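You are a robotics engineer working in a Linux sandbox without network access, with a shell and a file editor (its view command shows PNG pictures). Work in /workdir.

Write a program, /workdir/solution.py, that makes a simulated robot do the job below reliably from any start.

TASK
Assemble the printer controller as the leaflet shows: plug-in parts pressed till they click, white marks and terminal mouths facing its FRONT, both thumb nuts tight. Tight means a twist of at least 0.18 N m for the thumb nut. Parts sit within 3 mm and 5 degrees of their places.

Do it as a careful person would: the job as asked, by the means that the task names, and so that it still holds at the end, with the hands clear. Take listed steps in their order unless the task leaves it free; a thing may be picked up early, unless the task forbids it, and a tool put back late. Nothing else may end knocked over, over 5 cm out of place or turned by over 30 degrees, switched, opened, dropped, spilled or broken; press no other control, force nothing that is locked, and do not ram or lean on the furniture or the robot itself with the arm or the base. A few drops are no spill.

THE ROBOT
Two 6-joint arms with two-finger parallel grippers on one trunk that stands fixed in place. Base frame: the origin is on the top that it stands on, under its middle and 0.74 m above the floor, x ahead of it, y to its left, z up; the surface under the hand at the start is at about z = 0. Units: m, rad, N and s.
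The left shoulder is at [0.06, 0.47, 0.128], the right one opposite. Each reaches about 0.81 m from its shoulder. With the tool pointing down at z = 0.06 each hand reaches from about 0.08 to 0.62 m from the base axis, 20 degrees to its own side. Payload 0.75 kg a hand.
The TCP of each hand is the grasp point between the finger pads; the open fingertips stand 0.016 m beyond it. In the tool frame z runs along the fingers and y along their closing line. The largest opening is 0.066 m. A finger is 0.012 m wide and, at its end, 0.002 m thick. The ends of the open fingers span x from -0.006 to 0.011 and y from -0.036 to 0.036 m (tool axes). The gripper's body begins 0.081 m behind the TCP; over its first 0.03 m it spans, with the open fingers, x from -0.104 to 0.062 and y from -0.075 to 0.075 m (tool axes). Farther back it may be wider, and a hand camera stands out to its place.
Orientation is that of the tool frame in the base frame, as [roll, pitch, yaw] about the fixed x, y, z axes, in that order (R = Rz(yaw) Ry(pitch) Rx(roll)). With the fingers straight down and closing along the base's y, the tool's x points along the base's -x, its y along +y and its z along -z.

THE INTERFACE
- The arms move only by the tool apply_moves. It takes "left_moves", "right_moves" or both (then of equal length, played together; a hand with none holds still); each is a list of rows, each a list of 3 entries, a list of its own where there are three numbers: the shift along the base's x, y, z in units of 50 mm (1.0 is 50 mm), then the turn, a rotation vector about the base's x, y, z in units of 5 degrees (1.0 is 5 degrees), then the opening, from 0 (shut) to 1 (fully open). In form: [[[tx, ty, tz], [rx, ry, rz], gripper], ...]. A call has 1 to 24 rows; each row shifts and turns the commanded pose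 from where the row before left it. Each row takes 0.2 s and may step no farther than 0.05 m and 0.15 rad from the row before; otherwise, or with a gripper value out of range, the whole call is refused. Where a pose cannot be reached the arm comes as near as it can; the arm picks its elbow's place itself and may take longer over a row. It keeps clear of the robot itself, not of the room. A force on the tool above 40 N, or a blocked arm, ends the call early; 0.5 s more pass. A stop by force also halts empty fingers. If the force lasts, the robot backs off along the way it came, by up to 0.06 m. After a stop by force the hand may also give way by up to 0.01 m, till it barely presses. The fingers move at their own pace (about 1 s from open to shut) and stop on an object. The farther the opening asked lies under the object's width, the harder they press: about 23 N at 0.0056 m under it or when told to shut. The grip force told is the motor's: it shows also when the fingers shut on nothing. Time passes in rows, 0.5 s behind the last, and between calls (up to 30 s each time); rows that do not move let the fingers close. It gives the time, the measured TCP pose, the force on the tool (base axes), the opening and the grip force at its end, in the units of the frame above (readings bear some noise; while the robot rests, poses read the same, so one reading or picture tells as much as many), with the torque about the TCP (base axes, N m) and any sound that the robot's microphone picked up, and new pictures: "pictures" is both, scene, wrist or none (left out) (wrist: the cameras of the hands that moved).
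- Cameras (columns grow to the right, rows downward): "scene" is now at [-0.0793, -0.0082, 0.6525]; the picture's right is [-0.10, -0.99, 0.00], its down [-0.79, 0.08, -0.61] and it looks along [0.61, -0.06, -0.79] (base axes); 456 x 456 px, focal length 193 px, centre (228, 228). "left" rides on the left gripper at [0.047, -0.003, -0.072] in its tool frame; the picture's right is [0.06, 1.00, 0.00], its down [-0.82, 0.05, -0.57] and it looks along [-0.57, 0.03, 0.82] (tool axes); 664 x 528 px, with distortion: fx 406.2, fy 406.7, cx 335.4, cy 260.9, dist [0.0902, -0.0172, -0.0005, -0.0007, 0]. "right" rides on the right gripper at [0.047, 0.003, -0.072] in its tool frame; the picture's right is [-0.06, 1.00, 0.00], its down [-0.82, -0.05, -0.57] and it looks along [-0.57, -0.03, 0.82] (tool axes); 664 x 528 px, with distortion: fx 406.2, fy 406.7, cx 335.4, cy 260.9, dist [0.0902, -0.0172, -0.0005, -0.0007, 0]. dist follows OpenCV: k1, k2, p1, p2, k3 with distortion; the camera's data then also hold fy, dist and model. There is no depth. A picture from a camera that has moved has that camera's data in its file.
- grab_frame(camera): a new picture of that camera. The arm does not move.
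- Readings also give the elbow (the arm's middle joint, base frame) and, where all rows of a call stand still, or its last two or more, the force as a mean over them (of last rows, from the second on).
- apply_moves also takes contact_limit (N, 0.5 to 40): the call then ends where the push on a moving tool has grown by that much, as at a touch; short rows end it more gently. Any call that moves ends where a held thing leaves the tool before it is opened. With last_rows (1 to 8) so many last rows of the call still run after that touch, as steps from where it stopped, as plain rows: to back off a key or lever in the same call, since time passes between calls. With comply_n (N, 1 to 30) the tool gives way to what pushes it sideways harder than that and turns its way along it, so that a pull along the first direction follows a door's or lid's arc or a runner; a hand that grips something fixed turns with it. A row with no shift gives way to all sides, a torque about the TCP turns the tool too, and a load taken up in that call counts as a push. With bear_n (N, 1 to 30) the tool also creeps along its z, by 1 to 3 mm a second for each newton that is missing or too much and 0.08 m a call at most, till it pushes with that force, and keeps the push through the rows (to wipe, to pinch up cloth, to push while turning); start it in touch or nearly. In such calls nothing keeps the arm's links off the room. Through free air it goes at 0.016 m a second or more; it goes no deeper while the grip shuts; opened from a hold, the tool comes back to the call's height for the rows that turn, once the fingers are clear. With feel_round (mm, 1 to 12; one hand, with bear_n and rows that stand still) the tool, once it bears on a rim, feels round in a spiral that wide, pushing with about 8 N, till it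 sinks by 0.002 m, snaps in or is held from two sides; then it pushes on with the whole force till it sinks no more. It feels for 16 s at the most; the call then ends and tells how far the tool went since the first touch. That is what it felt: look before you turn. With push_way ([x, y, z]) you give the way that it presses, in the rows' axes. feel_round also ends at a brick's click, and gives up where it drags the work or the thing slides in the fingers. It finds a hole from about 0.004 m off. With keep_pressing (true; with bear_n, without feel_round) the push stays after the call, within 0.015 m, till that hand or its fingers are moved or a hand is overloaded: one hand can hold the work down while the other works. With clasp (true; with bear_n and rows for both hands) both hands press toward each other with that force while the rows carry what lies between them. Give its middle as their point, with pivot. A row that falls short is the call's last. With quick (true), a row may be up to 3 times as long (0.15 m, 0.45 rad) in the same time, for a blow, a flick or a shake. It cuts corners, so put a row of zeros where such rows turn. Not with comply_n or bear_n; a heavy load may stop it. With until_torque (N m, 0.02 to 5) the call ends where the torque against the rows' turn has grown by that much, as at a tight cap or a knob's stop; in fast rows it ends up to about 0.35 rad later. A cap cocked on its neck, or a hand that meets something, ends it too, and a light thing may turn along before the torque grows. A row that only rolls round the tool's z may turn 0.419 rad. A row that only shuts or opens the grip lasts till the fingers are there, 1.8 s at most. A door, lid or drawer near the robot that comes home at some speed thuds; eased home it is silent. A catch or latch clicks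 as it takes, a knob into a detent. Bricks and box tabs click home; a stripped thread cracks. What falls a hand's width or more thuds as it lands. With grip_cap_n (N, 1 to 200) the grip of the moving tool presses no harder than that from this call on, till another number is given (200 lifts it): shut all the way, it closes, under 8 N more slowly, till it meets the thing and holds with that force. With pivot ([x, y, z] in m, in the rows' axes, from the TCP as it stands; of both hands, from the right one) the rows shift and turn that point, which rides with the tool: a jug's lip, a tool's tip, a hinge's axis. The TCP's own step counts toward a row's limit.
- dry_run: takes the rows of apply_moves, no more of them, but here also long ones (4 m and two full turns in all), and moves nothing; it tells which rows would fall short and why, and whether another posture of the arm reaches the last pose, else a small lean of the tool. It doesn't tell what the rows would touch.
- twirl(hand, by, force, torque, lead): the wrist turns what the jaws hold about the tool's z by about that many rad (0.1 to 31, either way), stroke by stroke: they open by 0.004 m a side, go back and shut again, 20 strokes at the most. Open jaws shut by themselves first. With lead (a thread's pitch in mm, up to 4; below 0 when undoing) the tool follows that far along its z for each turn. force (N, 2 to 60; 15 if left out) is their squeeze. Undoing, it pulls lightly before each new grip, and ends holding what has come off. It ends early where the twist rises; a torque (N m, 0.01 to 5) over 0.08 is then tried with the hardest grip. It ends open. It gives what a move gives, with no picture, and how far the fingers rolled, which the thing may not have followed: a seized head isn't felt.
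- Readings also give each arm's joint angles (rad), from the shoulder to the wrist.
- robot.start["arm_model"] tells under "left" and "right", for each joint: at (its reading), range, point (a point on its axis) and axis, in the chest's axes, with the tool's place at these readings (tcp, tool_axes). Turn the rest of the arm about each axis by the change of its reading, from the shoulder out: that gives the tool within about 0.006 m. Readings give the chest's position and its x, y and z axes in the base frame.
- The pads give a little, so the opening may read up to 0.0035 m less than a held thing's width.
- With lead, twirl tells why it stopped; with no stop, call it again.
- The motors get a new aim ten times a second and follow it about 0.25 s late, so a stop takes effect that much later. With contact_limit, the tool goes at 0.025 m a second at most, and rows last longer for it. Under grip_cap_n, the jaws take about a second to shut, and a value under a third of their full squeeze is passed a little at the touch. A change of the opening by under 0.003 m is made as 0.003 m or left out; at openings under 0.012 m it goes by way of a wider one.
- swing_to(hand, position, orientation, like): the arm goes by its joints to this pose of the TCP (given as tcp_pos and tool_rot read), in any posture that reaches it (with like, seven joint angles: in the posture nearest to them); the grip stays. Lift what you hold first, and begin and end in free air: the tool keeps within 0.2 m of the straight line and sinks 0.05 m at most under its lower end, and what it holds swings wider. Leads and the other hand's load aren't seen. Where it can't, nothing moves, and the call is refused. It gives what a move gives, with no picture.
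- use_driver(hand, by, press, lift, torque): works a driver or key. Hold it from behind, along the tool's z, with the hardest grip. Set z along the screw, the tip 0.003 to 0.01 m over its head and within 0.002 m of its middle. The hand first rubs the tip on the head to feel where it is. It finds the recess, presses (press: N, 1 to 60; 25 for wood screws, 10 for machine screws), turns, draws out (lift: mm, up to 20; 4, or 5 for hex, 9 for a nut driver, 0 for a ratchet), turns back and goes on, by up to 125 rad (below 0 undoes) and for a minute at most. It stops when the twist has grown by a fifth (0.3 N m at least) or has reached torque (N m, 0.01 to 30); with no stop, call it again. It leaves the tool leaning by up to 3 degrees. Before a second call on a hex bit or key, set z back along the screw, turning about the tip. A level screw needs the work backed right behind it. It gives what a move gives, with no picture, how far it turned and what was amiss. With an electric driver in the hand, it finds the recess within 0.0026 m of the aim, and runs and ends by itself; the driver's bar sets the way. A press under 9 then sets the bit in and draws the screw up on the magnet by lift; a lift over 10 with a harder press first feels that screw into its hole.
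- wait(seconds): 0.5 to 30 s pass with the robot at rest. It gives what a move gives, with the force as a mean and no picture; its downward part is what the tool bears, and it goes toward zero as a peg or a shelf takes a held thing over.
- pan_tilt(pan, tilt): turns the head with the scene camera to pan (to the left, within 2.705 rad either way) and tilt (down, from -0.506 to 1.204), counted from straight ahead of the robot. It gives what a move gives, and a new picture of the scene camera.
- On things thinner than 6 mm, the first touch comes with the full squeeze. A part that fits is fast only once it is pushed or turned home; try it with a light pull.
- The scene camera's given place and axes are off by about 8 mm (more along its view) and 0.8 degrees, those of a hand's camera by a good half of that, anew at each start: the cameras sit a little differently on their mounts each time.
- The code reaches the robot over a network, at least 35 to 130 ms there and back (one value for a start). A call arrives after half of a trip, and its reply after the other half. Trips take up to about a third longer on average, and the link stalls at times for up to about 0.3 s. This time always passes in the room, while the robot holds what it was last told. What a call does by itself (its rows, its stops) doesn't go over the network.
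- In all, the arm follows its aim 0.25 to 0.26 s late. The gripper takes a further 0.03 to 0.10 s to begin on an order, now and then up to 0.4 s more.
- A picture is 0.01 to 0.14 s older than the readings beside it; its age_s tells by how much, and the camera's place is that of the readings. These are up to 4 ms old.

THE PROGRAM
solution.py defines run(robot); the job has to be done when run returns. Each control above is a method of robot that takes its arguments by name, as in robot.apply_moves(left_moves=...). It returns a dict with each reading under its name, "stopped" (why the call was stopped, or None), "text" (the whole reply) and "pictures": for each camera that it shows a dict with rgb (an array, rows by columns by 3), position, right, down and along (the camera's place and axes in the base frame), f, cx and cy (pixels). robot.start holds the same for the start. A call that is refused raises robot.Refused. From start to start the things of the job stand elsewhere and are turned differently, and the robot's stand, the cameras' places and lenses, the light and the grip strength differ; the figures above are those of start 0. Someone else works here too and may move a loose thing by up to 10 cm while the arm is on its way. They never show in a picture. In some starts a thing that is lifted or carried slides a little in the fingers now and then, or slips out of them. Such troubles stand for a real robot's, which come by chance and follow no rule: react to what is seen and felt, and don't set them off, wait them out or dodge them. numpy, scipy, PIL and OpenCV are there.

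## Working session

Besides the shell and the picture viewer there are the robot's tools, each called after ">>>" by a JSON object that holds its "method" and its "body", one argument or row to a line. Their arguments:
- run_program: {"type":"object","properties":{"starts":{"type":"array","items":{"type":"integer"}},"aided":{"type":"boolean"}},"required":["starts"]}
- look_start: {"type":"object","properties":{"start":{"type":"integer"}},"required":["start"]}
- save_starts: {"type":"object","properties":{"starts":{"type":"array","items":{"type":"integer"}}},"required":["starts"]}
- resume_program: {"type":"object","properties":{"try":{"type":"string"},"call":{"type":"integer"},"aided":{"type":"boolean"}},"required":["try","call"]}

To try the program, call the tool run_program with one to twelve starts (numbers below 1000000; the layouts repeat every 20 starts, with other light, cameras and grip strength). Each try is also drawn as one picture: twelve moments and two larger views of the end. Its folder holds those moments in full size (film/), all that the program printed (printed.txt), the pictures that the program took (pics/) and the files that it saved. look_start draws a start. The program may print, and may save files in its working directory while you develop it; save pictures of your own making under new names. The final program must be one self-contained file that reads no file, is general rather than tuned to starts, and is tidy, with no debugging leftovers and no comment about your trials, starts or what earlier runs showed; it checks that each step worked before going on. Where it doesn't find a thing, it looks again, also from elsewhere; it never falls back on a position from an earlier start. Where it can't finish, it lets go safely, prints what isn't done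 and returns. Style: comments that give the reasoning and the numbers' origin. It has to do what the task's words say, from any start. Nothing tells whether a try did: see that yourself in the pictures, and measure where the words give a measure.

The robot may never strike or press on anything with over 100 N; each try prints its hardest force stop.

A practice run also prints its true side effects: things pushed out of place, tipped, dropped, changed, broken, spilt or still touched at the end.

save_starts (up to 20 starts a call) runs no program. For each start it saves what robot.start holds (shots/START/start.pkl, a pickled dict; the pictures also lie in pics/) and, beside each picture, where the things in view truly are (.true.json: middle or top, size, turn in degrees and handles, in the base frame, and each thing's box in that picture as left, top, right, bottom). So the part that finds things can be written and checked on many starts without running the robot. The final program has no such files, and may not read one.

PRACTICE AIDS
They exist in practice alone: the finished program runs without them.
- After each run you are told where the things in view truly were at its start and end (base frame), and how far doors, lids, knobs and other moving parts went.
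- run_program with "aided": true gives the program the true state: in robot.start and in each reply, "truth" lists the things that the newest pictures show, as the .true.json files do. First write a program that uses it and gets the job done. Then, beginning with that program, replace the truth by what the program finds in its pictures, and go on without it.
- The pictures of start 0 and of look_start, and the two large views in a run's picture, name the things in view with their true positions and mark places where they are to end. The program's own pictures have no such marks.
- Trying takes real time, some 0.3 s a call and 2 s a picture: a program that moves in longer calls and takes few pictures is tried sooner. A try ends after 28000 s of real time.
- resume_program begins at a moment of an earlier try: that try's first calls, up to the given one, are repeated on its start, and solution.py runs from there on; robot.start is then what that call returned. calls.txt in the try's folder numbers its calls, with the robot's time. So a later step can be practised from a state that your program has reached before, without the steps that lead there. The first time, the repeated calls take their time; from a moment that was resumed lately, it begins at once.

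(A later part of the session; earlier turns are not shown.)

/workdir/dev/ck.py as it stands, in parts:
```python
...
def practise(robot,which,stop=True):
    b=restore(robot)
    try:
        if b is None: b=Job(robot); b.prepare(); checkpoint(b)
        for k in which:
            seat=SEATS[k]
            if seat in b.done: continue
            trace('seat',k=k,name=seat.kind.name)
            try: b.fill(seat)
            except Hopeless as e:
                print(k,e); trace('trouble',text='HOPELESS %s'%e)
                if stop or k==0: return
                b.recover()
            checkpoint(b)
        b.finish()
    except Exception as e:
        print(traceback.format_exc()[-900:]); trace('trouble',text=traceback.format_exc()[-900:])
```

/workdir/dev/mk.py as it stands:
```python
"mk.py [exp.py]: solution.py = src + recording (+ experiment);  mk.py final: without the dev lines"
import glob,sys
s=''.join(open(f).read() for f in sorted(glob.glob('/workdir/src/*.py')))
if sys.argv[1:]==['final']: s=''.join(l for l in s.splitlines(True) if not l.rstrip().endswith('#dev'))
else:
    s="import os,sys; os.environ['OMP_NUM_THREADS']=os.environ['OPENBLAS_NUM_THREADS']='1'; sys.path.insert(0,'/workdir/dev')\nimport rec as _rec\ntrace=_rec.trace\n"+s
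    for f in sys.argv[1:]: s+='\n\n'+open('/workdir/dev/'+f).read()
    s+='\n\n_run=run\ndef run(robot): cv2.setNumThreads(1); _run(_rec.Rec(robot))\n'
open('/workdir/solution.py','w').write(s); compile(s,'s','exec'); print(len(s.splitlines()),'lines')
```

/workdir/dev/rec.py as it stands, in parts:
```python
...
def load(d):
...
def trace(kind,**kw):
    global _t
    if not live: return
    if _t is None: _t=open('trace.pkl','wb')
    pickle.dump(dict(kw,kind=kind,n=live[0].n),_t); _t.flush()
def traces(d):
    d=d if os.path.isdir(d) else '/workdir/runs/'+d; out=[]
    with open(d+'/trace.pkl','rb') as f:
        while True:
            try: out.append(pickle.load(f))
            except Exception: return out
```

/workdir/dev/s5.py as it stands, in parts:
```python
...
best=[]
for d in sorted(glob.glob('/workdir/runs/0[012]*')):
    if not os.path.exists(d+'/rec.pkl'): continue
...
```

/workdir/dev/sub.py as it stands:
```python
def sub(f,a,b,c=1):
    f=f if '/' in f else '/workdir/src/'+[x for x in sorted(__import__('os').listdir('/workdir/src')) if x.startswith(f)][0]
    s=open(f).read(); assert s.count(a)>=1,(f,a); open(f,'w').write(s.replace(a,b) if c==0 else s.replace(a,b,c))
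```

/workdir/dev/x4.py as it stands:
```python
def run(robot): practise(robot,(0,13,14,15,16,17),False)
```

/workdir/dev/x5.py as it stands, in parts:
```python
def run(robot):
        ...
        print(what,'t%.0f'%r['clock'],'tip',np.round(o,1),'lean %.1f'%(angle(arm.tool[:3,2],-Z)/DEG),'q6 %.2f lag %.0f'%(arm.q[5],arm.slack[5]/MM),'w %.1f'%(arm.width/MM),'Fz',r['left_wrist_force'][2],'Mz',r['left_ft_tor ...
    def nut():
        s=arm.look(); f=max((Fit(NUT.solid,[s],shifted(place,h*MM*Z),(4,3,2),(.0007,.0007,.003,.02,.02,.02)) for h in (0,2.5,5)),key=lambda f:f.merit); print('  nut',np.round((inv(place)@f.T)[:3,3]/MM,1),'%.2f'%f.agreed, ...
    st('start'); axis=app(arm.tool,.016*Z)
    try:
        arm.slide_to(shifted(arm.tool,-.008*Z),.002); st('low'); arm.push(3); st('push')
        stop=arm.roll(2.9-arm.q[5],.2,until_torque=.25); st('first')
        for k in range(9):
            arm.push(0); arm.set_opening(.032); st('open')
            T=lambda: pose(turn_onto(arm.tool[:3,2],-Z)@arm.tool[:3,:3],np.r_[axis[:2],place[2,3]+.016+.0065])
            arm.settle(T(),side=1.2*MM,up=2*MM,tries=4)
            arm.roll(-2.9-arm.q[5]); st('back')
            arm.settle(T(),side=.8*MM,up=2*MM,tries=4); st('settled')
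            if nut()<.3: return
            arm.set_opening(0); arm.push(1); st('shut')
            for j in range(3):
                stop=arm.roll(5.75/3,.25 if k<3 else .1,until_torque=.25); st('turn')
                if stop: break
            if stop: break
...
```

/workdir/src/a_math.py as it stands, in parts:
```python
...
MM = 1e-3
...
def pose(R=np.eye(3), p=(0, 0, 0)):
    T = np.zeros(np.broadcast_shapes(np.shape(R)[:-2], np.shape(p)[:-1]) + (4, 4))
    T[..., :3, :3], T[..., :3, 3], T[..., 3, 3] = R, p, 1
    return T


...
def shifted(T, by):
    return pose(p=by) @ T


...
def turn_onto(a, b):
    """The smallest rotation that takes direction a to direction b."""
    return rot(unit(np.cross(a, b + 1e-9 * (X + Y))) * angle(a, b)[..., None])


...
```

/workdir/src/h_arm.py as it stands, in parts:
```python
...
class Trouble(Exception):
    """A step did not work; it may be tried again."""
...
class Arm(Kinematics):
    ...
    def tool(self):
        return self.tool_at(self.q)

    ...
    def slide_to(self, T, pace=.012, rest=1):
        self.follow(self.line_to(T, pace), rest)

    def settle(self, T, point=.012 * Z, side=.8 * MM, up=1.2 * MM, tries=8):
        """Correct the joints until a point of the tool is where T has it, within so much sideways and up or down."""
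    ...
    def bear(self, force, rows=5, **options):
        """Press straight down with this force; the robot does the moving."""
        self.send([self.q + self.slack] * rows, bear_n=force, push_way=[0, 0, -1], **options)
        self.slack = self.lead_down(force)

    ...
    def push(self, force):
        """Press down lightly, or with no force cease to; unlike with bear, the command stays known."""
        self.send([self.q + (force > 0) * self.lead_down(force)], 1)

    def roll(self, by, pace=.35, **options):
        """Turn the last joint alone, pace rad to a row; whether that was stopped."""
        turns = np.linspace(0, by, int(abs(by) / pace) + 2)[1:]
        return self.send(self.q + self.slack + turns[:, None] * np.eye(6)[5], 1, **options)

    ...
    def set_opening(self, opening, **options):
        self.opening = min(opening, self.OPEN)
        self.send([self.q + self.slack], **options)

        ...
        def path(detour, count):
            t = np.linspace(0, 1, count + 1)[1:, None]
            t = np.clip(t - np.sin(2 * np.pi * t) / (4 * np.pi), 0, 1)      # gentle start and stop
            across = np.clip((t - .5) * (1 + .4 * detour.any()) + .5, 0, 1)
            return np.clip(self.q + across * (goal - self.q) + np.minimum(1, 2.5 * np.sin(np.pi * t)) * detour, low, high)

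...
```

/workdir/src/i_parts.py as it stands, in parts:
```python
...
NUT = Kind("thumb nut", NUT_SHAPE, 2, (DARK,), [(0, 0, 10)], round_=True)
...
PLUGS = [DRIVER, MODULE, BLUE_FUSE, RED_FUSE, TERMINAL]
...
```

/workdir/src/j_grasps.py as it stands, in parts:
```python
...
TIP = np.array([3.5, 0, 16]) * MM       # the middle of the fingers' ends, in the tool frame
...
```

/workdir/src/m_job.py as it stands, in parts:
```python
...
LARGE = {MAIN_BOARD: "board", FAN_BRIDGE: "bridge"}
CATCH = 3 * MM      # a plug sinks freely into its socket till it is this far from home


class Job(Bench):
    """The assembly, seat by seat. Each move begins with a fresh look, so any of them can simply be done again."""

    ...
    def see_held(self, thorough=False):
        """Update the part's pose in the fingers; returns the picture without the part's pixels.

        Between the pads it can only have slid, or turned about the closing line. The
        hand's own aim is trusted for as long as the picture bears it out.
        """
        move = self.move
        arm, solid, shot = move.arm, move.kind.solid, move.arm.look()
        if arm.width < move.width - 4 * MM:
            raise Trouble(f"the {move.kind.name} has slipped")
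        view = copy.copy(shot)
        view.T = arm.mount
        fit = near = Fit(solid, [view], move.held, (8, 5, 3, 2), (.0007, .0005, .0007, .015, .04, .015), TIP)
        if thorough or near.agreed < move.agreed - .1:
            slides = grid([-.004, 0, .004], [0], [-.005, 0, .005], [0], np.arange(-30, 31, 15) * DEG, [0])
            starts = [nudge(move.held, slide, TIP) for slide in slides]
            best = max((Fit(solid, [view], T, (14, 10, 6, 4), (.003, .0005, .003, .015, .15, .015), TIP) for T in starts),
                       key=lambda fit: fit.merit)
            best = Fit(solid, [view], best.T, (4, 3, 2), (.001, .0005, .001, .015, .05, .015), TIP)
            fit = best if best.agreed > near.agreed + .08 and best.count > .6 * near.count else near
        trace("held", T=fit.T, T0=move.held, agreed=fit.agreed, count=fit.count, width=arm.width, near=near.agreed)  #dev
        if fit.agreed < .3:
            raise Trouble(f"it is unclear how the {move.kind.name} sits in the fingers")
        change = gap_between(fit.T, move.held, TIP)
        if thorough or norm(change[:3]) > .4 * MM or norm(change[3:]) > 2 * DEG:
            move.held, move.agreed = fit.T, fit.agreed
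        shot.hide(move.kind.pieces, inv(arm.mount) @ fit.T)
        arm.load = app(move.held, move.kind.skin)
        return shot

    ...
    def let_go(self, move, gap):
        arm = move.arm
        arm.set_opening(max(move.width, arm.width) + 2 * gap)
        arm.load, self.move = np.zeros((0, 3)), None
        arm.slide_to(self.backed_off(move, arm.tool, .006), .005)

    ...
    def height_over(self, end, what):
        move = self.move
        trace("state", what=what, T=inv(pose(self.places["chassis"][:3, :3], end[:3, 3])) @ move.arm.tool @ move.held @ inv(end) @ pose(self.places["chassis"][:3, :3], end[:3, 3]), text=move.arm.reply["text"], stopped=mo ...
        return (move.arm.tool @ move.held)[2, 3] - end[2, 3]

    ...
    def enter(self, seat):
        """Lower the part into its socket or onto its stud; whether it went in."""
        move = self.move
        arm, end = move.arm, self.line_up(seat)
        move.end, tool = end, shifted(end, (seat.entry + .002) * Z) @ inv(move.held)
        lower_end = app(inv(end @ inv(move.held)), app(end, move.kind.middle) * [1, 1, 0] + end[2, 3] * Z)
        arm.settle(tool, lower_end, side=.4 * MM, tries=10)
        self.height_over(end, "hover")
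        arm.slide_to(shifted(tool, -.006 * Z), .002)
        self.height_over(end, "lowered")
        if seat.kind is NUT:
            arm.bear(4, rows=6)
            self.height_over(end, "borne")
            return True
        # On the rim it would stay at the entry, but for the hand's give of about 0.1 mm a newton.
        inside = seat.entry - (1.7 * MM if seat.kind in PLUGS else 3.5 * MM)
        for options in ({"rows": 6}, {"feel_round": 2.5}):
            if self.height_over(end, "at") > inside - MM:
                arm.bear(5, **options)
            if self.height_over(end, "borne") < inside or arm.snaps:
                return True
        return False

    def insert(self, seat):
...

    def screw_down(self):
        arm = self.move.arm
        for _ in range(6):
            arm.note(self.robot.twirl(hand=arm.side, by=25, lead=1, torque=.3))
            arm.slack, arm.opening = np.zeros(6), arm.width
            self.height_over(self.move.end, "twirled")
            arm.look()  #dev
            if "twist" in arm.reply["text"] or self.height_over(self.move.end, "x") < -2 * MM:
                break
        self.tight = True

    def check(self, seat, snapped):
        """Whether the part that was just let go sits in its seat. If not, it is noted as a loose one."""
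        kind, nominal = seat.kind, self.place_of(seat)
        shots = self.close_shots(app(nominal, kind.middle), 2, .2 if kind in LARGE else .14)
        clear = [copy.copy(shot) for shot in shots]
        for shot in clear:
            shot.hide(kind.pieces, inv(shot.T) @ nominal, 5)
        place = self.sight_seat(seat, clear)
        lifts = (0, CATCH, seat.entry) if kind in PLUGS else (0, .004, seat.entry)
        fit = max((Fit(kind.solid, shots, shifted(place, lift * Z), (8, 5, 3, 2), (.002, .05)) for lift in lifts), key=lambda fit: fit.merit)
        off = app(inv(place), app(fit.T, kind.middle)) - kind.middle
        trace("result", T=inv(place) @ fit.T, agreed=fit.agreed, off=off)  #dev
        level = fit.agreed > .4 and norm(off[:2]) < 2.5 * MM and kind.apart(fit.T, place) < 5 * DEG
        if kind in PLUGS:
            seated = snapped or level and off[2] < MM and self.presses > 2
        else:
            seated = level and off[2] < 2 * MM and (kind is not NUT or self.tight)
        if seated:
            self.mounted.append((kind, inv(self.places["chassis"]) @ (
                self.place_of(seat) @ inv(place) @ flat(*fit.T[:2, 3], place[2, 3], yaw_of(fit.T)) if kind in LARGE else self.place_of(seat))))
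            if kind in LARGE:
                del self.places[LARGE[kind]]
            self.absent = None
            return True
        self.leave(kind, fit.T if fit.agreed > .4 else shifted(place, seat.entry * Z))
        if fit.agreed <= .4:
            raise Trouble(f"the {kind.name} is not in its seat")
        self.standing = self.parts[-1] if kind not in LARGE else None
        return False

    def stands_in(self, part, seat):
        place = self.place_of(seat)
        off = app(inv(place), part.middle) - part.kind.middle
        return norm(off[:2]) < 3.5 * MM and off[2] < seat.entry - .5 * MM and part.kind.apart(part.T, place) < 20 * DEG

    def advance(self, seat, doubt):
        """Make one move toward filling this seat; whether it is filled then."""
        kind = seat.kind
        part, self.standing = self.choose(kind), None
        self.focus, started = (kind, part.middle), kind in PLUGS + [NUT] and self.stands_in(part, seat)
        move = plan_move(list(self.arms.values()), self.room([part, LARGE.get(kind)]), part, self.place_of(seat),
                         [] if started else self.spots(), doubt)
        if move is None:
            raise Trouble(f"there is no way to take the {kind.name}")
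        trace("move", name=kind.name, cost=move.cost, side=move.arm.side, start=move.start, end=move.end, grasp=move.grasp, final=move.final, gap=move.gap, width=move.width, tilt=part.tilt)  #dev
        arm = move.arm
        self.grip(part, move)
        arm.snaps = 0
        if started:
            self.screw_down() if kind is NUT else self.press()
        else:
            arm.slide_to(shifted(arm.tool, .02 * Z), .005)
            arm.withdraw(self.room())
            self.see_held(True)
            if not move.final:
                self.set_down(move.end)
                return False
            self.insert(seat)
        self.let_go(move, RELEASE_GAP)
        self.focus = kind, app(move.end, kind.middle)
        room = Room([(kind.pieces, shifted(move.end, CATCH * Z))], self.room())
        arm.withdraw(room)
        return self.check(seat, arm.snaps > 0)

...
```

View /workdir/pics/a.png

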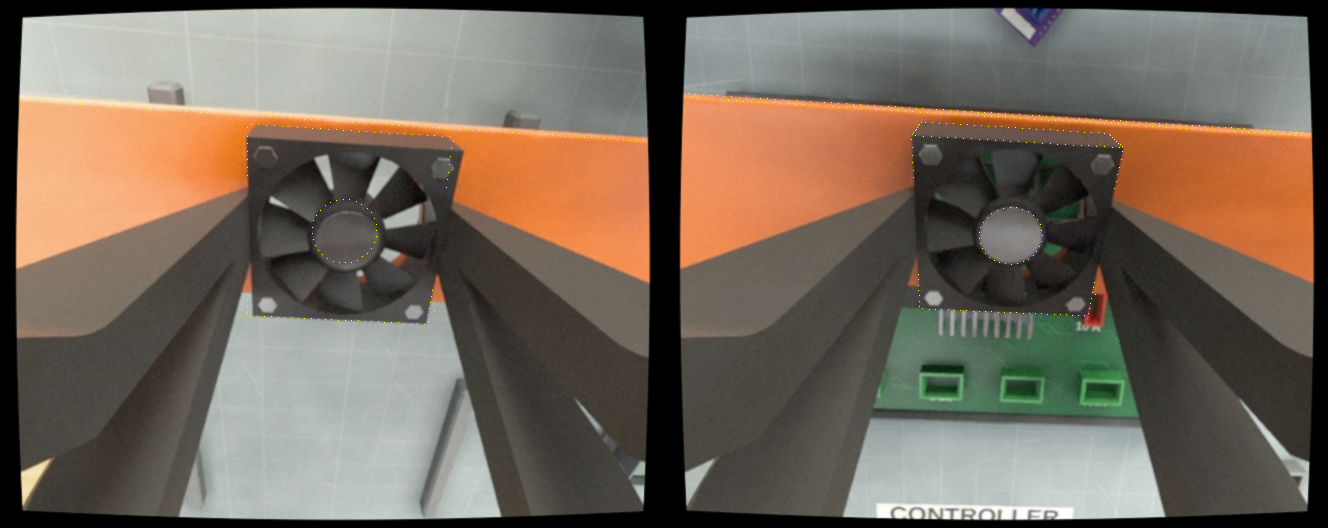

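```bash
cd /workdir && python - <<'E'
import sys; sys.path.insert(0,'dev')
from sub import sub
s=open('src/m_job.py').read()
a=s.index('    def screw_down(self)'); b=s.index('    def check(self')
s=s[:a]+'''    def screw_down(self):
        """Turn the nut, stroke by stroke, till it bears the twist.

        The last joint alone does it, nearly a turn a stroke: the robot's own twirl lets the soft arm wander off the nut.
        """
        move = self.move
        arm, left = move.arm, self.height_over(move.end, "on the stud") / PITCH * 2 * np.pi
        for _ in range(12):
            arm.push(2)
            # A fast stroke would overshoot, so the last two turns are slow ones.
            before, by = arm.q[5], STROKE - arm.q[5]
            if by > .3 and arm.roll(by, .3 if left - by > 4 * np.pi else .12, until_torque=TWIST):
                # A nut that is tight hardly moves when the twist is put on again.
                before = arm.q[5]
                self.tight = bool(arm.roll(.2, .03, until_torque=TWIST)) and arm.q[5] - before < .12
                trace("tight", tight=self.tight, left=left, more=arm.q[5] - before, torque=np.array(arm.reply[arm.side + "_ft_torque"]))  #dev
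                if self.tight:
                    return
            left -= arm.q[5] - before
            arm.push(0)
            arm.set_opening(move.width + .01)
            for turn in (-STROKE - arm.q[5], 0):
                # The fingers' ends stay 7 mm above the bridge, level with the knob's lower part.
                level = turn_onto(arm.tool[:3, 2], -Z) @ arm.tool[:3, :3]
                arm.settle(pose(level, move.end[:3, 3] + (TIP[2] + .007) * Z), side=1.2 * MM, up=2 * MM, tries=4)
                if turn:
                    arm.roll(turn)
            arm.set_opening(0)
            self.height_over(move.end, "regripped")  #dev
            if abs(arm.width + MM - move.width) > 2.5 * MM:
                self.let_go(move, .005)
                raise Trouble("the fingers missed the thumb nut")

'''+s[b:]
open('src/m_job.py','w').write(s)
sub('m_job','''till it is this far from home
''','''till it is this far from home
PITCH = 1 * MM      # of the M6 studs
TWIST = .25         # N m; 0.18 are asked for, and the reading is good to about 0.05
STROKE = 2.8        # rad to either side, of the last joint's 3.05
''')
sub('m_job','''            arm.bear(4, rows=6)
            self.height_over(end, "borne")
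            return True
''','''            arm.slide_to(shifted(tool, -.009 * Z), .002)
            arm.push(2)
            return self.height_over(end, "borne") < seat.entry - 3 * MM
''')
sub('m_job','''        arm.set_opening(max(move.width, arm.width) + 2 * gap)
''','''        arm.push(0)
        arm.set_opening(max(move.width, arm.width) + 2 * gap)
''')
sub('m_job',"fit = best if best.agreed > near.agreed + .08 and best.count > .6 * near.count else near","fit = best if best.agreed > near.agreed + .08 and best.agreed * best.count > near.agreed * near.count else near")
sub('m_job',"self.focus, started = (kind, part.middle), kind in PLUGS + [NUT] and self.stands_in(part, seat)","self.focus, started = (kind, part.middle), kind in PLUGS + [NUT] and self.stands_in(part, seat)")
E
sed -n '/def enter/,/def screw_down/p' src/m_job.py | grep -v "#dev"
```

```text
    def enter(self, seat):
        """Lower the part into its socket or onto its stud; whether it went in."""
        move = self.move
        arm, end = move.arm, self.line_up(seat)
        move.end, tool = end, shifted(end, (seat.entry + .002) * Z) @ inv(move.held)
        lower_end = app(inv(end @ inv(move.held)), app(end, move.kind.middle) * [1, 1, 0] + end[2, 3] * Z)
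        arm.settle(tool, lower_end, side=.4 * MM, tries=10)
        self.height_over(end, "hover")
        arm.slide_to(shifted(tool, -.006 * Z), .002)
        self.height_over(end, "lowered")
        if seat.kind is NUT:
            arm.slide_to(shifted(tool, -.009 * Z), .002)
            arm.push(2)
            return self.height_over(end, "borne") < seat.entry - 3 * MM
        # On the rim it would stay at the entry, but for the hand's give of about 0.1 mm a newton.
        inside = seat.entry - (1.7 * MM if seat.kind in PLUGS else 3.5 * MM)
        for options in ({"rows": 6}, {"feel_round": 2.5}):
            if self.height_over(end, "at") > inside - MM:
                arm.bear(5, **options)
            if self.height_over(end, "borne") < inside or arm.snaps:
                return True
        return False

    def insert(self, seat):
        move = self.move
        arm, kind = move.arm, move.kind
        for _ in range(3):
            if self.enter(seat):
                lean = angle(arm.tool[:3, 2], -Z)
                if kind not in PLUGS or lean > PRESSING_LEAN + 3 * DEG:
                    break
                self.press()
                if arm.snaps or self.height_over(move.end, "after") < CATCH + MM:
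                    break
            arm.withdraw(self.room())
            self.see_held(True)
        else:
            raise Trouble(f"the {kind.name} does not go in")
        if kind is NUT:
            self.screw_down()
        elif kind not in PLUGS:
            # The board has still to pass the chassis's rim, 2.5 mm above its seat.
            over = shifted(move.end, 4.5 * MM * Z) @ inv(move.held)
            arm.slide_to(over, .004)
            arm.settle(over, move.held[:3, 3], side=.5 * MM, tries=4)
            arm.bear(4, rows=6)
            self.height_over(move.end, "down")

    def screw_down(self):
```

```bash
cd /workdir && echo "def run(robot): practise(robot,range(18),False)" > dev/x4.py; python dev/mk.py ck.py x4.py; python dev/lint.py | grep -v "unused local"
```

```text
2260 lines
unused on_level
```

>>> {"method": "run_program", "body": {
  "starts": [1,2,4,8,10,13],
  "aided": true
}}

```text
start 1: the program ran to its end; ended at 5439 s after 2581 calls; force stops 3, the hardest at 40 N; side effects: none; picture: runs/025_start1/film.png
truly, at the start (base frame, m): controller chassis middle [0.345, 0.0, 0.042], turned -90.0 degrees; main board middle [0.278, 0.25, 0.031], turned -90.0 degrees; bridge pillar middle [0.341, -0.208, 0.026], turned -90.0 degrees; fan bridge middle [0.425, 0.25, 0.027], turned -90.0 degrees; motor driver middle [0.461, -0.013, 0.02], turned -44.0 degrees; motor driver middle [0.406, -0.158, 0.02], turned 87.0 degrees; motor driver middle [0.398, -0.308, 0.02], turned -23.0 degrees; motor driver middle [0.347, -0.322, 0.02], turned 150.0 degrees; motor driver middle [0.514, -0.291, 0.013], turned 118.0 degrees; network module middle [0.305, -0.175, 0.021], turned -90.0 degrees; flat fuse middle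 [0.471, -0.227, 0.012], turned -94.0 degrees; flat fuse middle [0.303, -0.373, 0.01], turned -90.0 degrees; terminal block middle [0.211, -0.3, 0.016], turned 21.0 degrees; terminal block middle [0.05, -0.299, 0.007], turned 94.0 degrees; terminal block middle [0.238, -0.355, 0.016], turned -111.0 degrees; thumb nut middle [0.421, -0.261, 0.017], turned -180.0 degrees
truly, at the end (base frame, m): controller chassis middle [0.341, -0.006, 0.042], turned -92.0 degrees; main board middle [0.341, -0.006, 0.035], turned -92.0 degrees; fan bridge middle [0.381, -0.008, 0.067], turned 88.0 degrees; network module middle [0.342, 0.06, 0.036], turned -94.0 degrees; terminal block middle [0.3, 0.05, 0.037], turned -92.0 degrees; terminal block middle [0.239, -0.355, 0.016], turned -111.0 degrees; thumb nut middle [0.384, 0.076, 0.07], turned -141.0 degrees; thumb nut middle [0.377, -0.091, 0.07], turned 88.0 degrees
red fuse: the red fuse is not in its seat
red fuse: the red fuse cannot be seated as it is held
red fuse: the red fuse is not in its seat
red fuse: the chassis is not where it was
red fuse: the red fuse cannot be seated as it is held
blue fuse: the blue fuse cannot be seated as it is held
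blue fuse: no clear way for the right arm
blue fuse: the right arm was stopped: stopped in row 2 (right hand): the force on the tool passed its limit at 40 N (the readings are from after the stop); the commanded pose is now the measured one
blue fuse: the right arm was stopped: stopped in row 2 (right hand): the force on the tool passed its limit at 40 N (the readings are from after the stop); the commanded pose is now the measured one
blue fuse: the blue fuse cannot be seated as it is held
blue fuse: the fingers missed the blue fuse
blue fuse: the blue fuse cannot be seated as it is held
blue fuse: the fingers missed the blue fuse
blue fuse: no clear way for the right arm
7 the blue fuse could not be seated
terminal block: the left arm was stopped: stopped in row 2 (left hand): the force on the tool passed its limit at 40 N (the readings are from after the stop); the commanded pose is now the measured one
terminal block: the left arm was stopped: stopped in row 12 (left hand): the held thing left the tool; the commanded pose is now the measured one
terminal block: the right arm was stopped: out of reach
terminal block: the right arm was stopped: out of reach
terminal block: the right arm was stopped: out of reach
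terminal block: the right arm was stopped: out of reach
terminal block: the right arm was stopped: out of reach
terminal block: the right arm was stopped: out of reach
terminal block: the right arm was stopped: out of reach
terminal block: the right arm was stopped: out of reach
terminal block: the right arm was stopped: out of reach
terminal block: the right arm was stopped: out of reach
terminal block: the right arm was stopped: out of reach
terminal block: the right arm was stopped: out of reach
terminal block: the right arm was stopped: out of reach
terminal block: the right arm was stopped: out of reach
terminal block: the right arm was stopped: out of reach
12 the terminal block could not be seated

start 2: the program ran to its end; ended at 9548 s after 4291 calls; force stops 8, the hardest at 46 N; side effects: none; picture: runs/025_start2/film.png
truly, at the start (base frame, m): controller chassis middle [0.348, 0.018, 0.042], turned -90.0 degrees; main board middle [0.282, 0.268, 0.031], turned -90.0 degrees; bridge pillar middle [0.47, 0.044, 0.026], turned -100.0 degrees; bridge pillar middle [0.393, -0.191, 0.026], turned 137.0 degrees; fan bridge middle [0.429, 0.267, 0.027], turned -90.0 degrees; motor driver middle [0.325, -0.114, 0.02], turned 80.0 degrees; motor driver middle [0.462, -0.029, 0.02], turned 141.0 degrees; motor driver middle [0.346, -0.292, 0.02], turned -77.0 degrees; motor driver middle [0.491, -0.323, 0.02], turned 12.0 degrees; motor driver middle [0.298, -0.382, 0.01], turned -109.0 degrees; network module middle [0.307, -0.157, 0.021], turned -90.0 degrees; flat fuse middle [0.404, -0.268, 0.012], turned 4.0 degrees; terminal block middle [0.206, -0.118, 0.016], turned -30.0 degrees; terminal block middle [0.244, -0.379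, 0.007], turned 126.0 degrees; terminal block middle [0.212, -0.219, 0.016], turned -172.0 degrees; terminal block middle [0.163, -0.211, 0.007], turned -97.0 degrees
truly, at the end (base frame, m): controller chassis middle [0.345, 0.017, 0.042], turned -91.0 degrees; main board middle [0.345, 0.016, 0.035], turned -91.0 degrees; bridge pillar middle [0.386, 0.1, 0.042], turned -23.0 degrees; fan bridge middle [0.385, 0.015, 0.067], turned 89.0 degrees; network module middle [0.344, 0.083, 0.036], turned -91.0 degrees; terminal block middle [0.302, 0.071, 0.037], turned -91.0 degrees; terminal block middle [0.301, 0.035, 0.037], turned -91.0 degrees; terminal block middle [0.3, -0.001, 0.037], turned -91.0 degrees; thumb nut middle [0.386, 0.1, 0.075], turned -7.0 degrees
: the force on the tool passed its limit at 42 N (the readings are from after the stop); the commanded pose is now the measured one
thumb nut: the fingers missed the thumb nut
thumb nut: the left arm was stopped: stopped in row 6 (left hand): the force on the tool passed its limit at 41 N (the readings are from after the stop); the commanded pose is now the measured one
thumb nut: the left arm was stopped: stopped in row 2 (left hand): the force on the tool passed its limit at 40 N (the readings are from after the stop); the commanded pose is now the measured one
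thumb nut: the thumb nut cannot be seated as it is held
thumb nut: the left arm was stopped: stopped in row 6 (left hand): the force on the tool passed its limit at 42 N (the readings are from after the stop); the commanded pose is now the measured one
thumb nut: the thumb nut cannot be seated as it is held
thumb nut: the left arm was stopped: stopped in row 2 (left hand): the force on the tool passed its limit at 43 N (the readings are from after the stop); the commanded pose is now the measured one
thumb nut: the left arm was stopped: stopped in row 5 (left hand): the force on the tool passed its limit at 40 N (the readings are from after the stop); the commanded pose is now the measured one
thumb nut: the left arm was stopped: stopped in row 4 (left hand): the force on the tool passed its limit at 41 N (the readings are from after the stop); the commanded pose is now the measured one
thumb nut: the left arm was stopped: stopped in row 2 (left hand): the held thing left the tool; the commanded pose is now the measured one
thumb nut: the right arm was stopped: out of reach
thumb nut: the right arm was stopped: out of reach
16 the thumb nut could not be seated
thumb nut: the right arm was stopped: out of reach
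thumb nut: the right arm was stopped: out of reach
thumb nut: the right arm was stopped: out of reach
thumb nut: the right arm was stopped: out of reach
thumb nut: the right arm was stopped: out of reach
thumb nut: the right arm was stopped: out of reach
thumb nut: the right arm was stopped: out of reach
thumb nut: the right arm was stopped: out of reach
thumb nut: the right arm was stopped: out of reach
thumb nut: the right arm was stopped: out of reach
thumb nut: the right arm was stopped: out of reach
thumb nut: the right arm was stopped: out of reach
thumb nut: the right arm was stopped: out of reach
thumb nut: the right arm was stopped: out of reach
17 the thumb nut could not be seated

start 4: the program ran to its end; ended at 196 s after 76 calls; force stops 0; side effects: none; picture: runs/025_start4/film.png
truly, at the start (base frame, m): controller chassis middle [0.299, 0.038, 0.042], turned -90.0 degrees; main board middle [0.231, 0.287, 0.031], turned -90.0 degrees; bridge pillar middle [0.432, -0.132, 0.026], turned -38.0 degrees; bridge pillar middle [0.427, -0.08, 0.026], turned 19.0 degrees; fan bridge middle [0.378, 0.288, 0.027], turned -90.0 degrees; motor driver middle [0.349, -0.105, 0.021], turned 116.0 degrees; motor driver middle [0.425, -0.033, 0.02], turned -15.0 degrees; motor driver middle [0.324, -0.209, 0.022], turned -90.0 degrees; motor driver middle [0.441, -0.249, 0.02], turned 105.0 degrees; motor driver middle [0.292, -0.327, 0.02], turned -126.0 degrees; network module middle [0.261, -0.107, 0.018], turned -93.0 degrees; terminal block middle [0.045, -0.086, 0.007], turned 46.0 degrees; terminal block middle [0.125, -0.301, 0.009], turned 147.0 degrees; terminal block middle [0.028, -0.203, 0.007], turned -42.0 degrees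; terminal block middle [0.157, -0.26, 0.016], turned 11.0 degrees; thumb nut middle [0.393, -0.19, 0.017], turned 105.0 degrees
truly, at the end (base frame, m): controller chassis middle [0.299, 0.038, 0.042], turned -90.0 degrees; main board middle [0.231, 0.287, 0.031], turned -90.0 degrees; fan bridge middle [0.378, 0.288, 0.027], turned -90.0 degrees; motor driver middle [0.292, -0.327, 0.02], turned -126.0 degrees; network module middle [0.261, -0.107, 0.018], turned -93.0 degrees; terminal block middle [0.045, -0.086, 0.007], turned 46.0 degrees; terminal block middle [0.125, -0.301, 0.009], turned 147.0 degrees; terminal block middle [0.028, -0.203, 0.007], turned -42.0 degrees; terminal block middle [0.157, -0.26, 0.016], turned 11.0 degrees; thumb nut middle [0.393, -0.19, 0.017], turned 105.0 degrees; thumb nut middle [0.385, -0.291, 0.017], turned 85.0 degrees
Traceback (most recent call last):
  File "solution.py", line 2240, in practise
    if b is None: b=Job(robot); b.prepare(); checkpoint(b)
                                ~~~~~~~~~^^
  File "solution.py", line 2212, in prepare
    self.survey(*self.USUAL, shots=[shot for shot in shots if shot.arm is self.right])
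    ~~~~~~~~~~~^^^^^^^^^^^^^^^^^^^^^^^^^^^^^^^^^^^^^^^^^^^^^^^^^^^^^^^^^^^^^^^^^^^^^^^
  File "solution.py", line 1686, in survey
    arm.follow(path)
    ~~~~~~~~~~^^^^^^
  File "solution.py", line 971, in follow
    raise Trouble(f"the {self.side} arm was stopped: {stop}")
<run_path>.Trouble: the right arm was stopped: out of reach

start 8: the program ran to its end; ended at 8399 s after 4136 calls; force stops 1, the hardest at 40 N; side effects: none; picture: runs/025_start8/film.png
truly, at the start (base frame, m): controller chassis middle [0.345, 0.05, 0.042], turned -90.0 degrees; main board middle [0.278, 0.3, 0.031], turned -90.0 degrees; bridge pillar middle [0.478, 0.065, 0.026], turned 85.0 degrees; bridge pillar middle [0.33, -0.135, 0.026], turned 7.0 degrees; fan bridge middle [0.425, 0.3, 0.027], turned -90.0 degrees; motor driver middle [0.44, -0.125, 0.02], turned -22.0 degrees; motor driver middle [0.344, -0.093, 0.02], turned -177.0 degrees; motor driver middle [0.305, -0.174, 0.02], turned -44.0 degrees; motor driver middle [0.331, -0.266, 0.02], turned -14.0 degrees; motor driver middle [0.518, -0.226, 0.01], turned -25.0 degrees; network module middle [0.449, -0.065, 0.018], turned -145.0 degrees; flat fuse middle [0.29, -0.34, 0.003], turned -110.0 degrees; flat fuse middle [0.483, -0.285, 0.012], turned -84.0 degrees; terminal block middle [0.11, -0.036, 0.007], turned 3.0 degrees; terminal block middle [0.203, -0.283, 0.016], turned 0.0 degrees; terminal block middle [0.181, -0.204, 0.011], turned -127.0 degrees
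truly, at the end (base frame, m): controller chassis middle [0.34, 0.11, 0.042], turned -83.0 degrees; main board middle [0.339, 0.11, 0.035], turned -83.0 degrees; fan bridge middle [0.379, 0.116, 0.067], turned -83.0 degrees; motor driver middle [0.381, 0.115, 0.037], turned -83.0 degrees; motor driver middle [0.384, 0.088, 0.037], turned -83.0 degrees; network module middle [0.329, 0.175, 0.035], turned -83.0 degrees; flat fuse middle [0.343, 0.064, 0.036], turned 98.0 degrees; flat fuse middle [0.345, 0.036, 0.035], turned 10.0 degrees; terminal block middle [0.298, 0.086, 0.037], turned -83.0 degrees; terminal block middle [0.303, 0.05, 0.037], turned -83.0 degrees; terminal block middle [0.293, 0.122, 0.037], turned -83.0 degrees; terminal block middle [0.289, 0.158, 0.037], turned -83.0 degrees; thumb nut middle [0.369, 0.198, 0.07], turned -51.0 degrees; thumb nut middle [0.39, 0.031, 0.07], turned 97.0 degrees
main board: the left arm was stopped: stopped in row 2 (left hand): the force on the tool passed its limit at 40 N (the readings are from after the stop); the commanded pose is now the measured one
motor driver: the motor driver has turned in the fingers
motor driver: the motor driver has turned in the fingers
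red fuse: the fingers missed the red fuse
blue fuse: the blue fuse is not in its seat
blue fuse: the blue fuse is not where it was
blue fuse: the blue fuse cannot be seated as it is held
blue fuse: the fingers missed the blue fuse
blue fuse: no clear way for the right arm
blue fuse: no clear way for the right arm
blue fuse: no clear way for the right arm
blue fuse: no clear way for the right arm
blue fuse: no clear way for the right arm
terminal block: the right arm was stopped: out of reach
terminal block: the right arm was stopped: out of reach
terminal block: the terminal block has turned in the fingers
terminal block: the right arm was stopped: out of reach
terminal block: the right arm was stopped: out of reach
pillar: the left arm was stopped: out of reach
thumb nut: the fingers missed the thumb nut
thumb nut: the thumb nut does not go in
thumb nut: the thumb nut does not go in
thumb nut: the thumb nut cannot be seated as it is held
thumb nut: the thumb nut does not go in
thumb nut: the thumb nut does not go in
thumb nut: the thumb nut cannot be seated as it is held
thumb nut: the thumb nut cannot be seated as it is held
thumb nut: the thumb nut does not go in
thumb nut: the thumb nut cannot be seated as it is held
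thumb nut: the thumb nut cannot be seated as it is held
thumb nut: the thumb nut does not go in
16 the thumb nut could not be seated
thumb nut: the fingers missed the thumb nut
thumb nut: the right arm was stopped: out of reach
thumb nut: the right arm was stopped: out of reach
thumb nut: the right arm was stopped: out of reach
thumb nut: the right arm was stopped: out of reach
thumb nut: the right arm was stopped: out of reach
thumb nut: the right arm was stopped: out of reach
thumb nut: the right arm was stopped: out of reach
thumb nut: the right arm was stopped: out of reach
thumb nut: the right arm was stopped: out of reach
thumb nut: the right arm was stopped: out of reach
thumb nut: the right arm was stopped: out of reach
thumb nut: the right arm was stopped: out of reach
thumb nut: the right arm was stopped: out of reach
17 the thumb nut could not be seated

start 10: the program ran to its end; ended at 5944 s after 2783 calls; force stops 5, the hardest at 44 N; side effects: none; picture: runs/025_start10/film.png
truly, at the start (base frame, m): controller chassis middle [0.345, 0.0, 0.042], turned -90.0 degrees; main board middle [0.278, 0.25, 0.031], turned -90.0 degrees; bridge pillar middle [0.506, 0.091, 0.016], turned -98.0 degrees; bridge pillar middle [0.295, -0.195, 0.026], turned 105.0 degrees; fan bridge middle [0.425, 0.25, 0.027], turned -90.0 degrees; motor driver middle [0.321, -0.152, 0.021], turned -169.0 degrees; motor driver middle [0.454, -0.159, 0.022], turned -116.0 degrees; motor driver middle [0.294, -0.343, 0.02], turned -21.0 degrees; motor driver middle [0.347, -0.326, 0.021], turned 0.0 degrees; motor driver middle [0.476, -0.369, 0.02], turned 20.0 degrees; network module middle [0.476, -0.218, 0.018], turned -178.0 degrees; flat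 fuse middle [0.367, -0.371, 0.012], turned -88.0 degrees; terminal block middle [0.251, -0.131, 0.016], turned 69.0 degrees; terminal block middle [0.217, -0.356, 0.016], turned -107.0 degrees; terminal block middle [0.149, -0.246, 0.007], turned -137.0 degrees; terminal block middle [0.204, -0.299, 0.016], turned 66.0 degrees
truly, at the end (base frame, m): controller chassis middle [0.347, -0.001, 0.042], turned -90.0 degrees; main board middle [0.346, -0.002, 0.035], turned -90.0 degrees; bridge pillar middle [0.508, 0.091, 0.016], turned -99.0 degrees; fan bridge middle [0.388, -0.002, 0.066], turned -90.0 degrees; network module middle [0.345, 0.064, 0.035], turned -90.0 degrees; terminal block middle [0.301, 0.199, 0.022], turned -87.0 degrees; thumb nut middle [0.387, 0.083, 0.071], turned 101.0 degrees; thumb nut middle [0.386, -0.085, 0.068], turned 87.0 degrees
red fuse: the red fuse has turned in the fingers
blue fuse: the chassis is not where it was
blue fuse: no clear way for the right arm
blue fuse: the blue fuse is not in its seat
terminal block: the right arm was stopped: out of reach
terminal block: the terminal block has turned in the fingers
terminal block: the terminal block has turned in the fingers
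terminal block: the terminal block has turned in the fingers
terminal block: the left arm was stopped: stopped in row 4 (left hand): the force on the tool passed its limit at 44 N (the readings are from after the stop); the commanded pose is now the measured one
terminal block: the left arm was stopped: stopped in row 6 (left hand): the force on the tool passed its limit at 43 N (the readings are from after the stop); the commanded pose is now the measured one
terminal block: the left arm was stopped: stopped in row 5 (left hand): the force on the tool passed its limit at 44 N (the readings are from after the stop); the commanded pose is now the measured one
terminal block: the left arm was stopped: stopped in row 3 (left hand): the force on the tool passed its limit at 40 N (the readings are from after the stop); the commanded pose is now the measured one
terminal block: the left arm was stopped: stopped in row 4 (left hand): the force on the tool passed its limit at 40 N (the readings are from after the stop); the commanded pose is now the measured one
terminal block: the terminal block has turned in the fingers
10 the terminal block could not be seated
terminal block: the terminal block has turned in the fingers
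pillar: there is no way to take the pillar
pillar: there is no way to take the pillar
pillar: there is no way to take the pillar
pillar: there is no way to take the pillar
pillar: there is no way to take the pillar
pillar: there is no way to take the pillar
pillar: there is no way to take the pillar
pillar: there is no way to take the pillar
pillar: there is no way to take the pillar
pillar: there is no way to take the pillar
pillar: there is no way to take the pillar
pillar: there is no way to take the pillar
pillar: there is no way to take the pillar
pillar: there is no way to take the pillar
14 the pillar could not be seated

start 13: the program ran to its end; ended at 4645 s after 2264 calls; force stops 1, the hardest at 40 N; side effects: none; picture: runs/025_start13/film.png
truly, at the start (base frame, m): controller chassis middle [0.358, -0.008, 0.042], turned 79.0 degrees; main board middle [0.228, 0.25, 0.031], turned -90.0 degrees; bridge pillar middle [0.39, -0.16, 0.026], turned -90.0 degrees; bridge pillar middle [0.398, -0.205, 0.026], turned -36.0 degrees; fan bridge middle [0.375, 0.25, 0.027], turned -90.0 degrees; motor driver middle [0.355, -0.162, 0.02], turned -88.0 degrees; motor driver middle [0.425, -0.162, 0.02], turned 169.0 degrees; motor driver middle [0.278, -0.316, 0.02], turned -109.0 degrees; motor driver middle [0.32, -0.293, 0.022], turned -90.0 degrees; motor driver middle [0.391, -0.368, 0.02], turned 161.0 degrees; network module middle [0.278, -0.172, 0.019], turned 1.0 degrees; flat fuse middle [0.353, -0.383, 0.003], turned 58.0 degrees; flat fuse middle [0.244, -0.367, 0.012], turned -97.0 degrees; terminal block middle [0.146, -0.157, 0.016], turned 89.0 degrees; terminal block middle [0.177, -0.336, 0.016], turned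 -137.0 degrees; terminal block middle [0.092, -0.215, 0.007], turned 159.0 degrees
truly, at the end (base frame, m): controller chassis middle [0.35, -0.026, 0.042], turned 78.0 degrees; main board middle [0.35, -0.026, 0.035], turned 78.0 degrees; fan bridge middle [0.311, -0.019, 0.067], turned 78.0 degrees; motor driver middle [0.308, -0.018, 0.037], turned 78.0 degrees; network module middle [0.338, -0.091, 0.035], turned 78.0 degrees; flat fuse middle [0.361, 0.018, 0.036], turned -100.0 degrees; flat fuse middle [0.367, 0.046, 0.039], turned 78.0 degrees; terminal block middle [0.389, -0.053, 0.037], turned 78.0 degrees; terminal block middle [0.404, 0.017, 0.037], turned 78.0 degrees; terminal block middle [0.382, -0.088, 0.037], turned 78.0 degrees; terminal block middle [0.396, -0.018, 0.037], turned 78.0 degrees; thumb nut middle [0.293, -0.1, 0.07], turned -47.0 degrees; thumb nut middle [0.328, 0.064, 0.07], turned 101.0 degrees
red fuse: the chassis is not where it was
blue fuse: the blue fuse cannot be seated as it is held
blue fuse: the left arm was stopped: stopped in row 4 (left hand): the held thing left the tool; the commanded pose is now the measured one
blue fuse: the blue fuse cannot be seated as it is held
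blue fuse: the fingers missed the blue fuse
blue fuse: the fingers missed the blue fuse
blue fuse: the left arm was stopped: stopped in row 4 (left hand): the held thing left the tool; the commanded pose is now the measured one
7 the blue fuse could not be seated
terminal block: the terminal block has turned in the fingers
terminal block: the terminal block has turned in the fingers
terminal block: the terminal block has turned in the fingers
```

```bash
cd /workdir
cat > dev/sm.py <<'E'
"sm.py run...: per seat: sim seconds / moves / troubles"
from lib import *
for run in sys.argv[1:]:
  for d in sorted(glob.glob('/workdir/runs/'+run+'*')):
    L=load(d); tr=traces(d); clock=lambda n:[r['clock'] for r in L[max(0,n-3):n+1] if 'clock' in r][-1]; seats=[t for t in tr if t['kind']=='seat']; out=[]
    for a,b in zip(seats,seats[1:]+[dict(n=len(L)-1)]):
        ts=tr[[id(t) for t in tr].index(id(a)):]; ts=ts[:[i for i,t in enumerate(ts) if t is b or i==len(ts)-1][0]+1]
        out.append('%d@%d:%ds/%d%s%s'%(a['k'],a['n'],clock(b['n'])-clock(a['n']),sum(t['kind']=='move' for t in ts),'/T%d'%sum(t['kind']=='trouble' for t in ts) if any(t['kind']=='trouble' for t in ts) else '','!' if any('HOPELESS' in t.get('text','') for t in ts) else ''))
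    print(d[14:],'sim %d real %d cpu %d |'%(clock(len(L)-1),L[-1]['real']-L[0]['real'],L[-1]['cpu']),' '.join(out))
E
python dev/sm.py 025
```

```text
025_start1 sim 5439 real 7976 cpu 368 | 0@101:84s/1 1@145:87s/1 2@185:77s/1 3@225:111s/1 4@276:98s/1 5@320:152s/2 6@397:928s/11/T5 7@831:1037s/11/T10! 8@1322:102s/1 9@1370:270s/3/T2 10@1502:141s/2 11@1579:245s/3/T1 12@1697:1002s/14/T15! 13@2134:92s/1 14@2184:89s/1 15@2230:82s/1 16@2277:306s/2 17@2450:238s/1
025_start10 sim 5944 real 9011 cpu 468 | 0@101:82s/1 1@147:90s/1 2@195:97s/1 3@246:88s/1 4@290:100s/1 5@341:96s/1 6@392:190s/2/T1 7@488:772s/9/T3 8@848:177s/1 9@924:311s/4/T2 10@1069:1352s/14/T9! 11@1711:168s/2 12@1798:256s/3/T1 13@1932:94s/1 14@1983:1122s/0/T15! 15@2430:77s/1 16@2484:303s/2 17@2642:279s/1
025_start13 sim 4645 real 7068 cpu 291 | 0@101:87s/1 1@145:106s/1 2@194:107s/1 3@249:82s/1 4@295:83s/1 5@343:108s/1 6@395:517s/7/T1 7@648:1107s/13/T7! 8@1150:125s/1 9@1208:160s/2 10@1287:159s/2 11@1378:186s/2 12@1472:612s/8/T3 13@1754:89s/1 14@1800:86s/1 15@1847:88s/1 16@1899:338s/2 17@2100:311s/2
025_start2 sim 9547 real 12516 cpu 881 | 0@99:94s/1 1@154:162s/2 2@234:127s/1 3@292:85s/1 4@341:93s/1 5@391:142s/2 6@457:3758s/13/T8! 7@2056:1006s/14/T12! 8@2499:101s/1 9@2546:189s/2 10@2640:167s/2 11@2737:319s/3/T2 12@2890:191s/3 13@2999:130s/1 14@3064:96s/1 15@3115:78s/1 16@3159:1429s/12/T13! 17@3909:1077s/0/T15!
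025_start4 sim 195 real 222 cpu 29 | 
025_start8 sim 8399 real 13477 cpu 692 | 0@98:182s/2/T1 1@188:164s/2 2@257:88s/1 3@304:90s/1 4@348:97s/1 5@390:702s/10/T2 6@732:413s/6/T1 7@939:1376s/13/T9 8@1560:154s/2 9@1632:305s/4/T1 10@1774:351s/5/T2 11@1943:293s/4/T1 12@2071:211s/3/T1 13@2180:118s/1 14@2242:184s/2/T1 15@2335:75s/1 16@2383:2068s/14/T13! 17@3589:1240s/1/T15!
```

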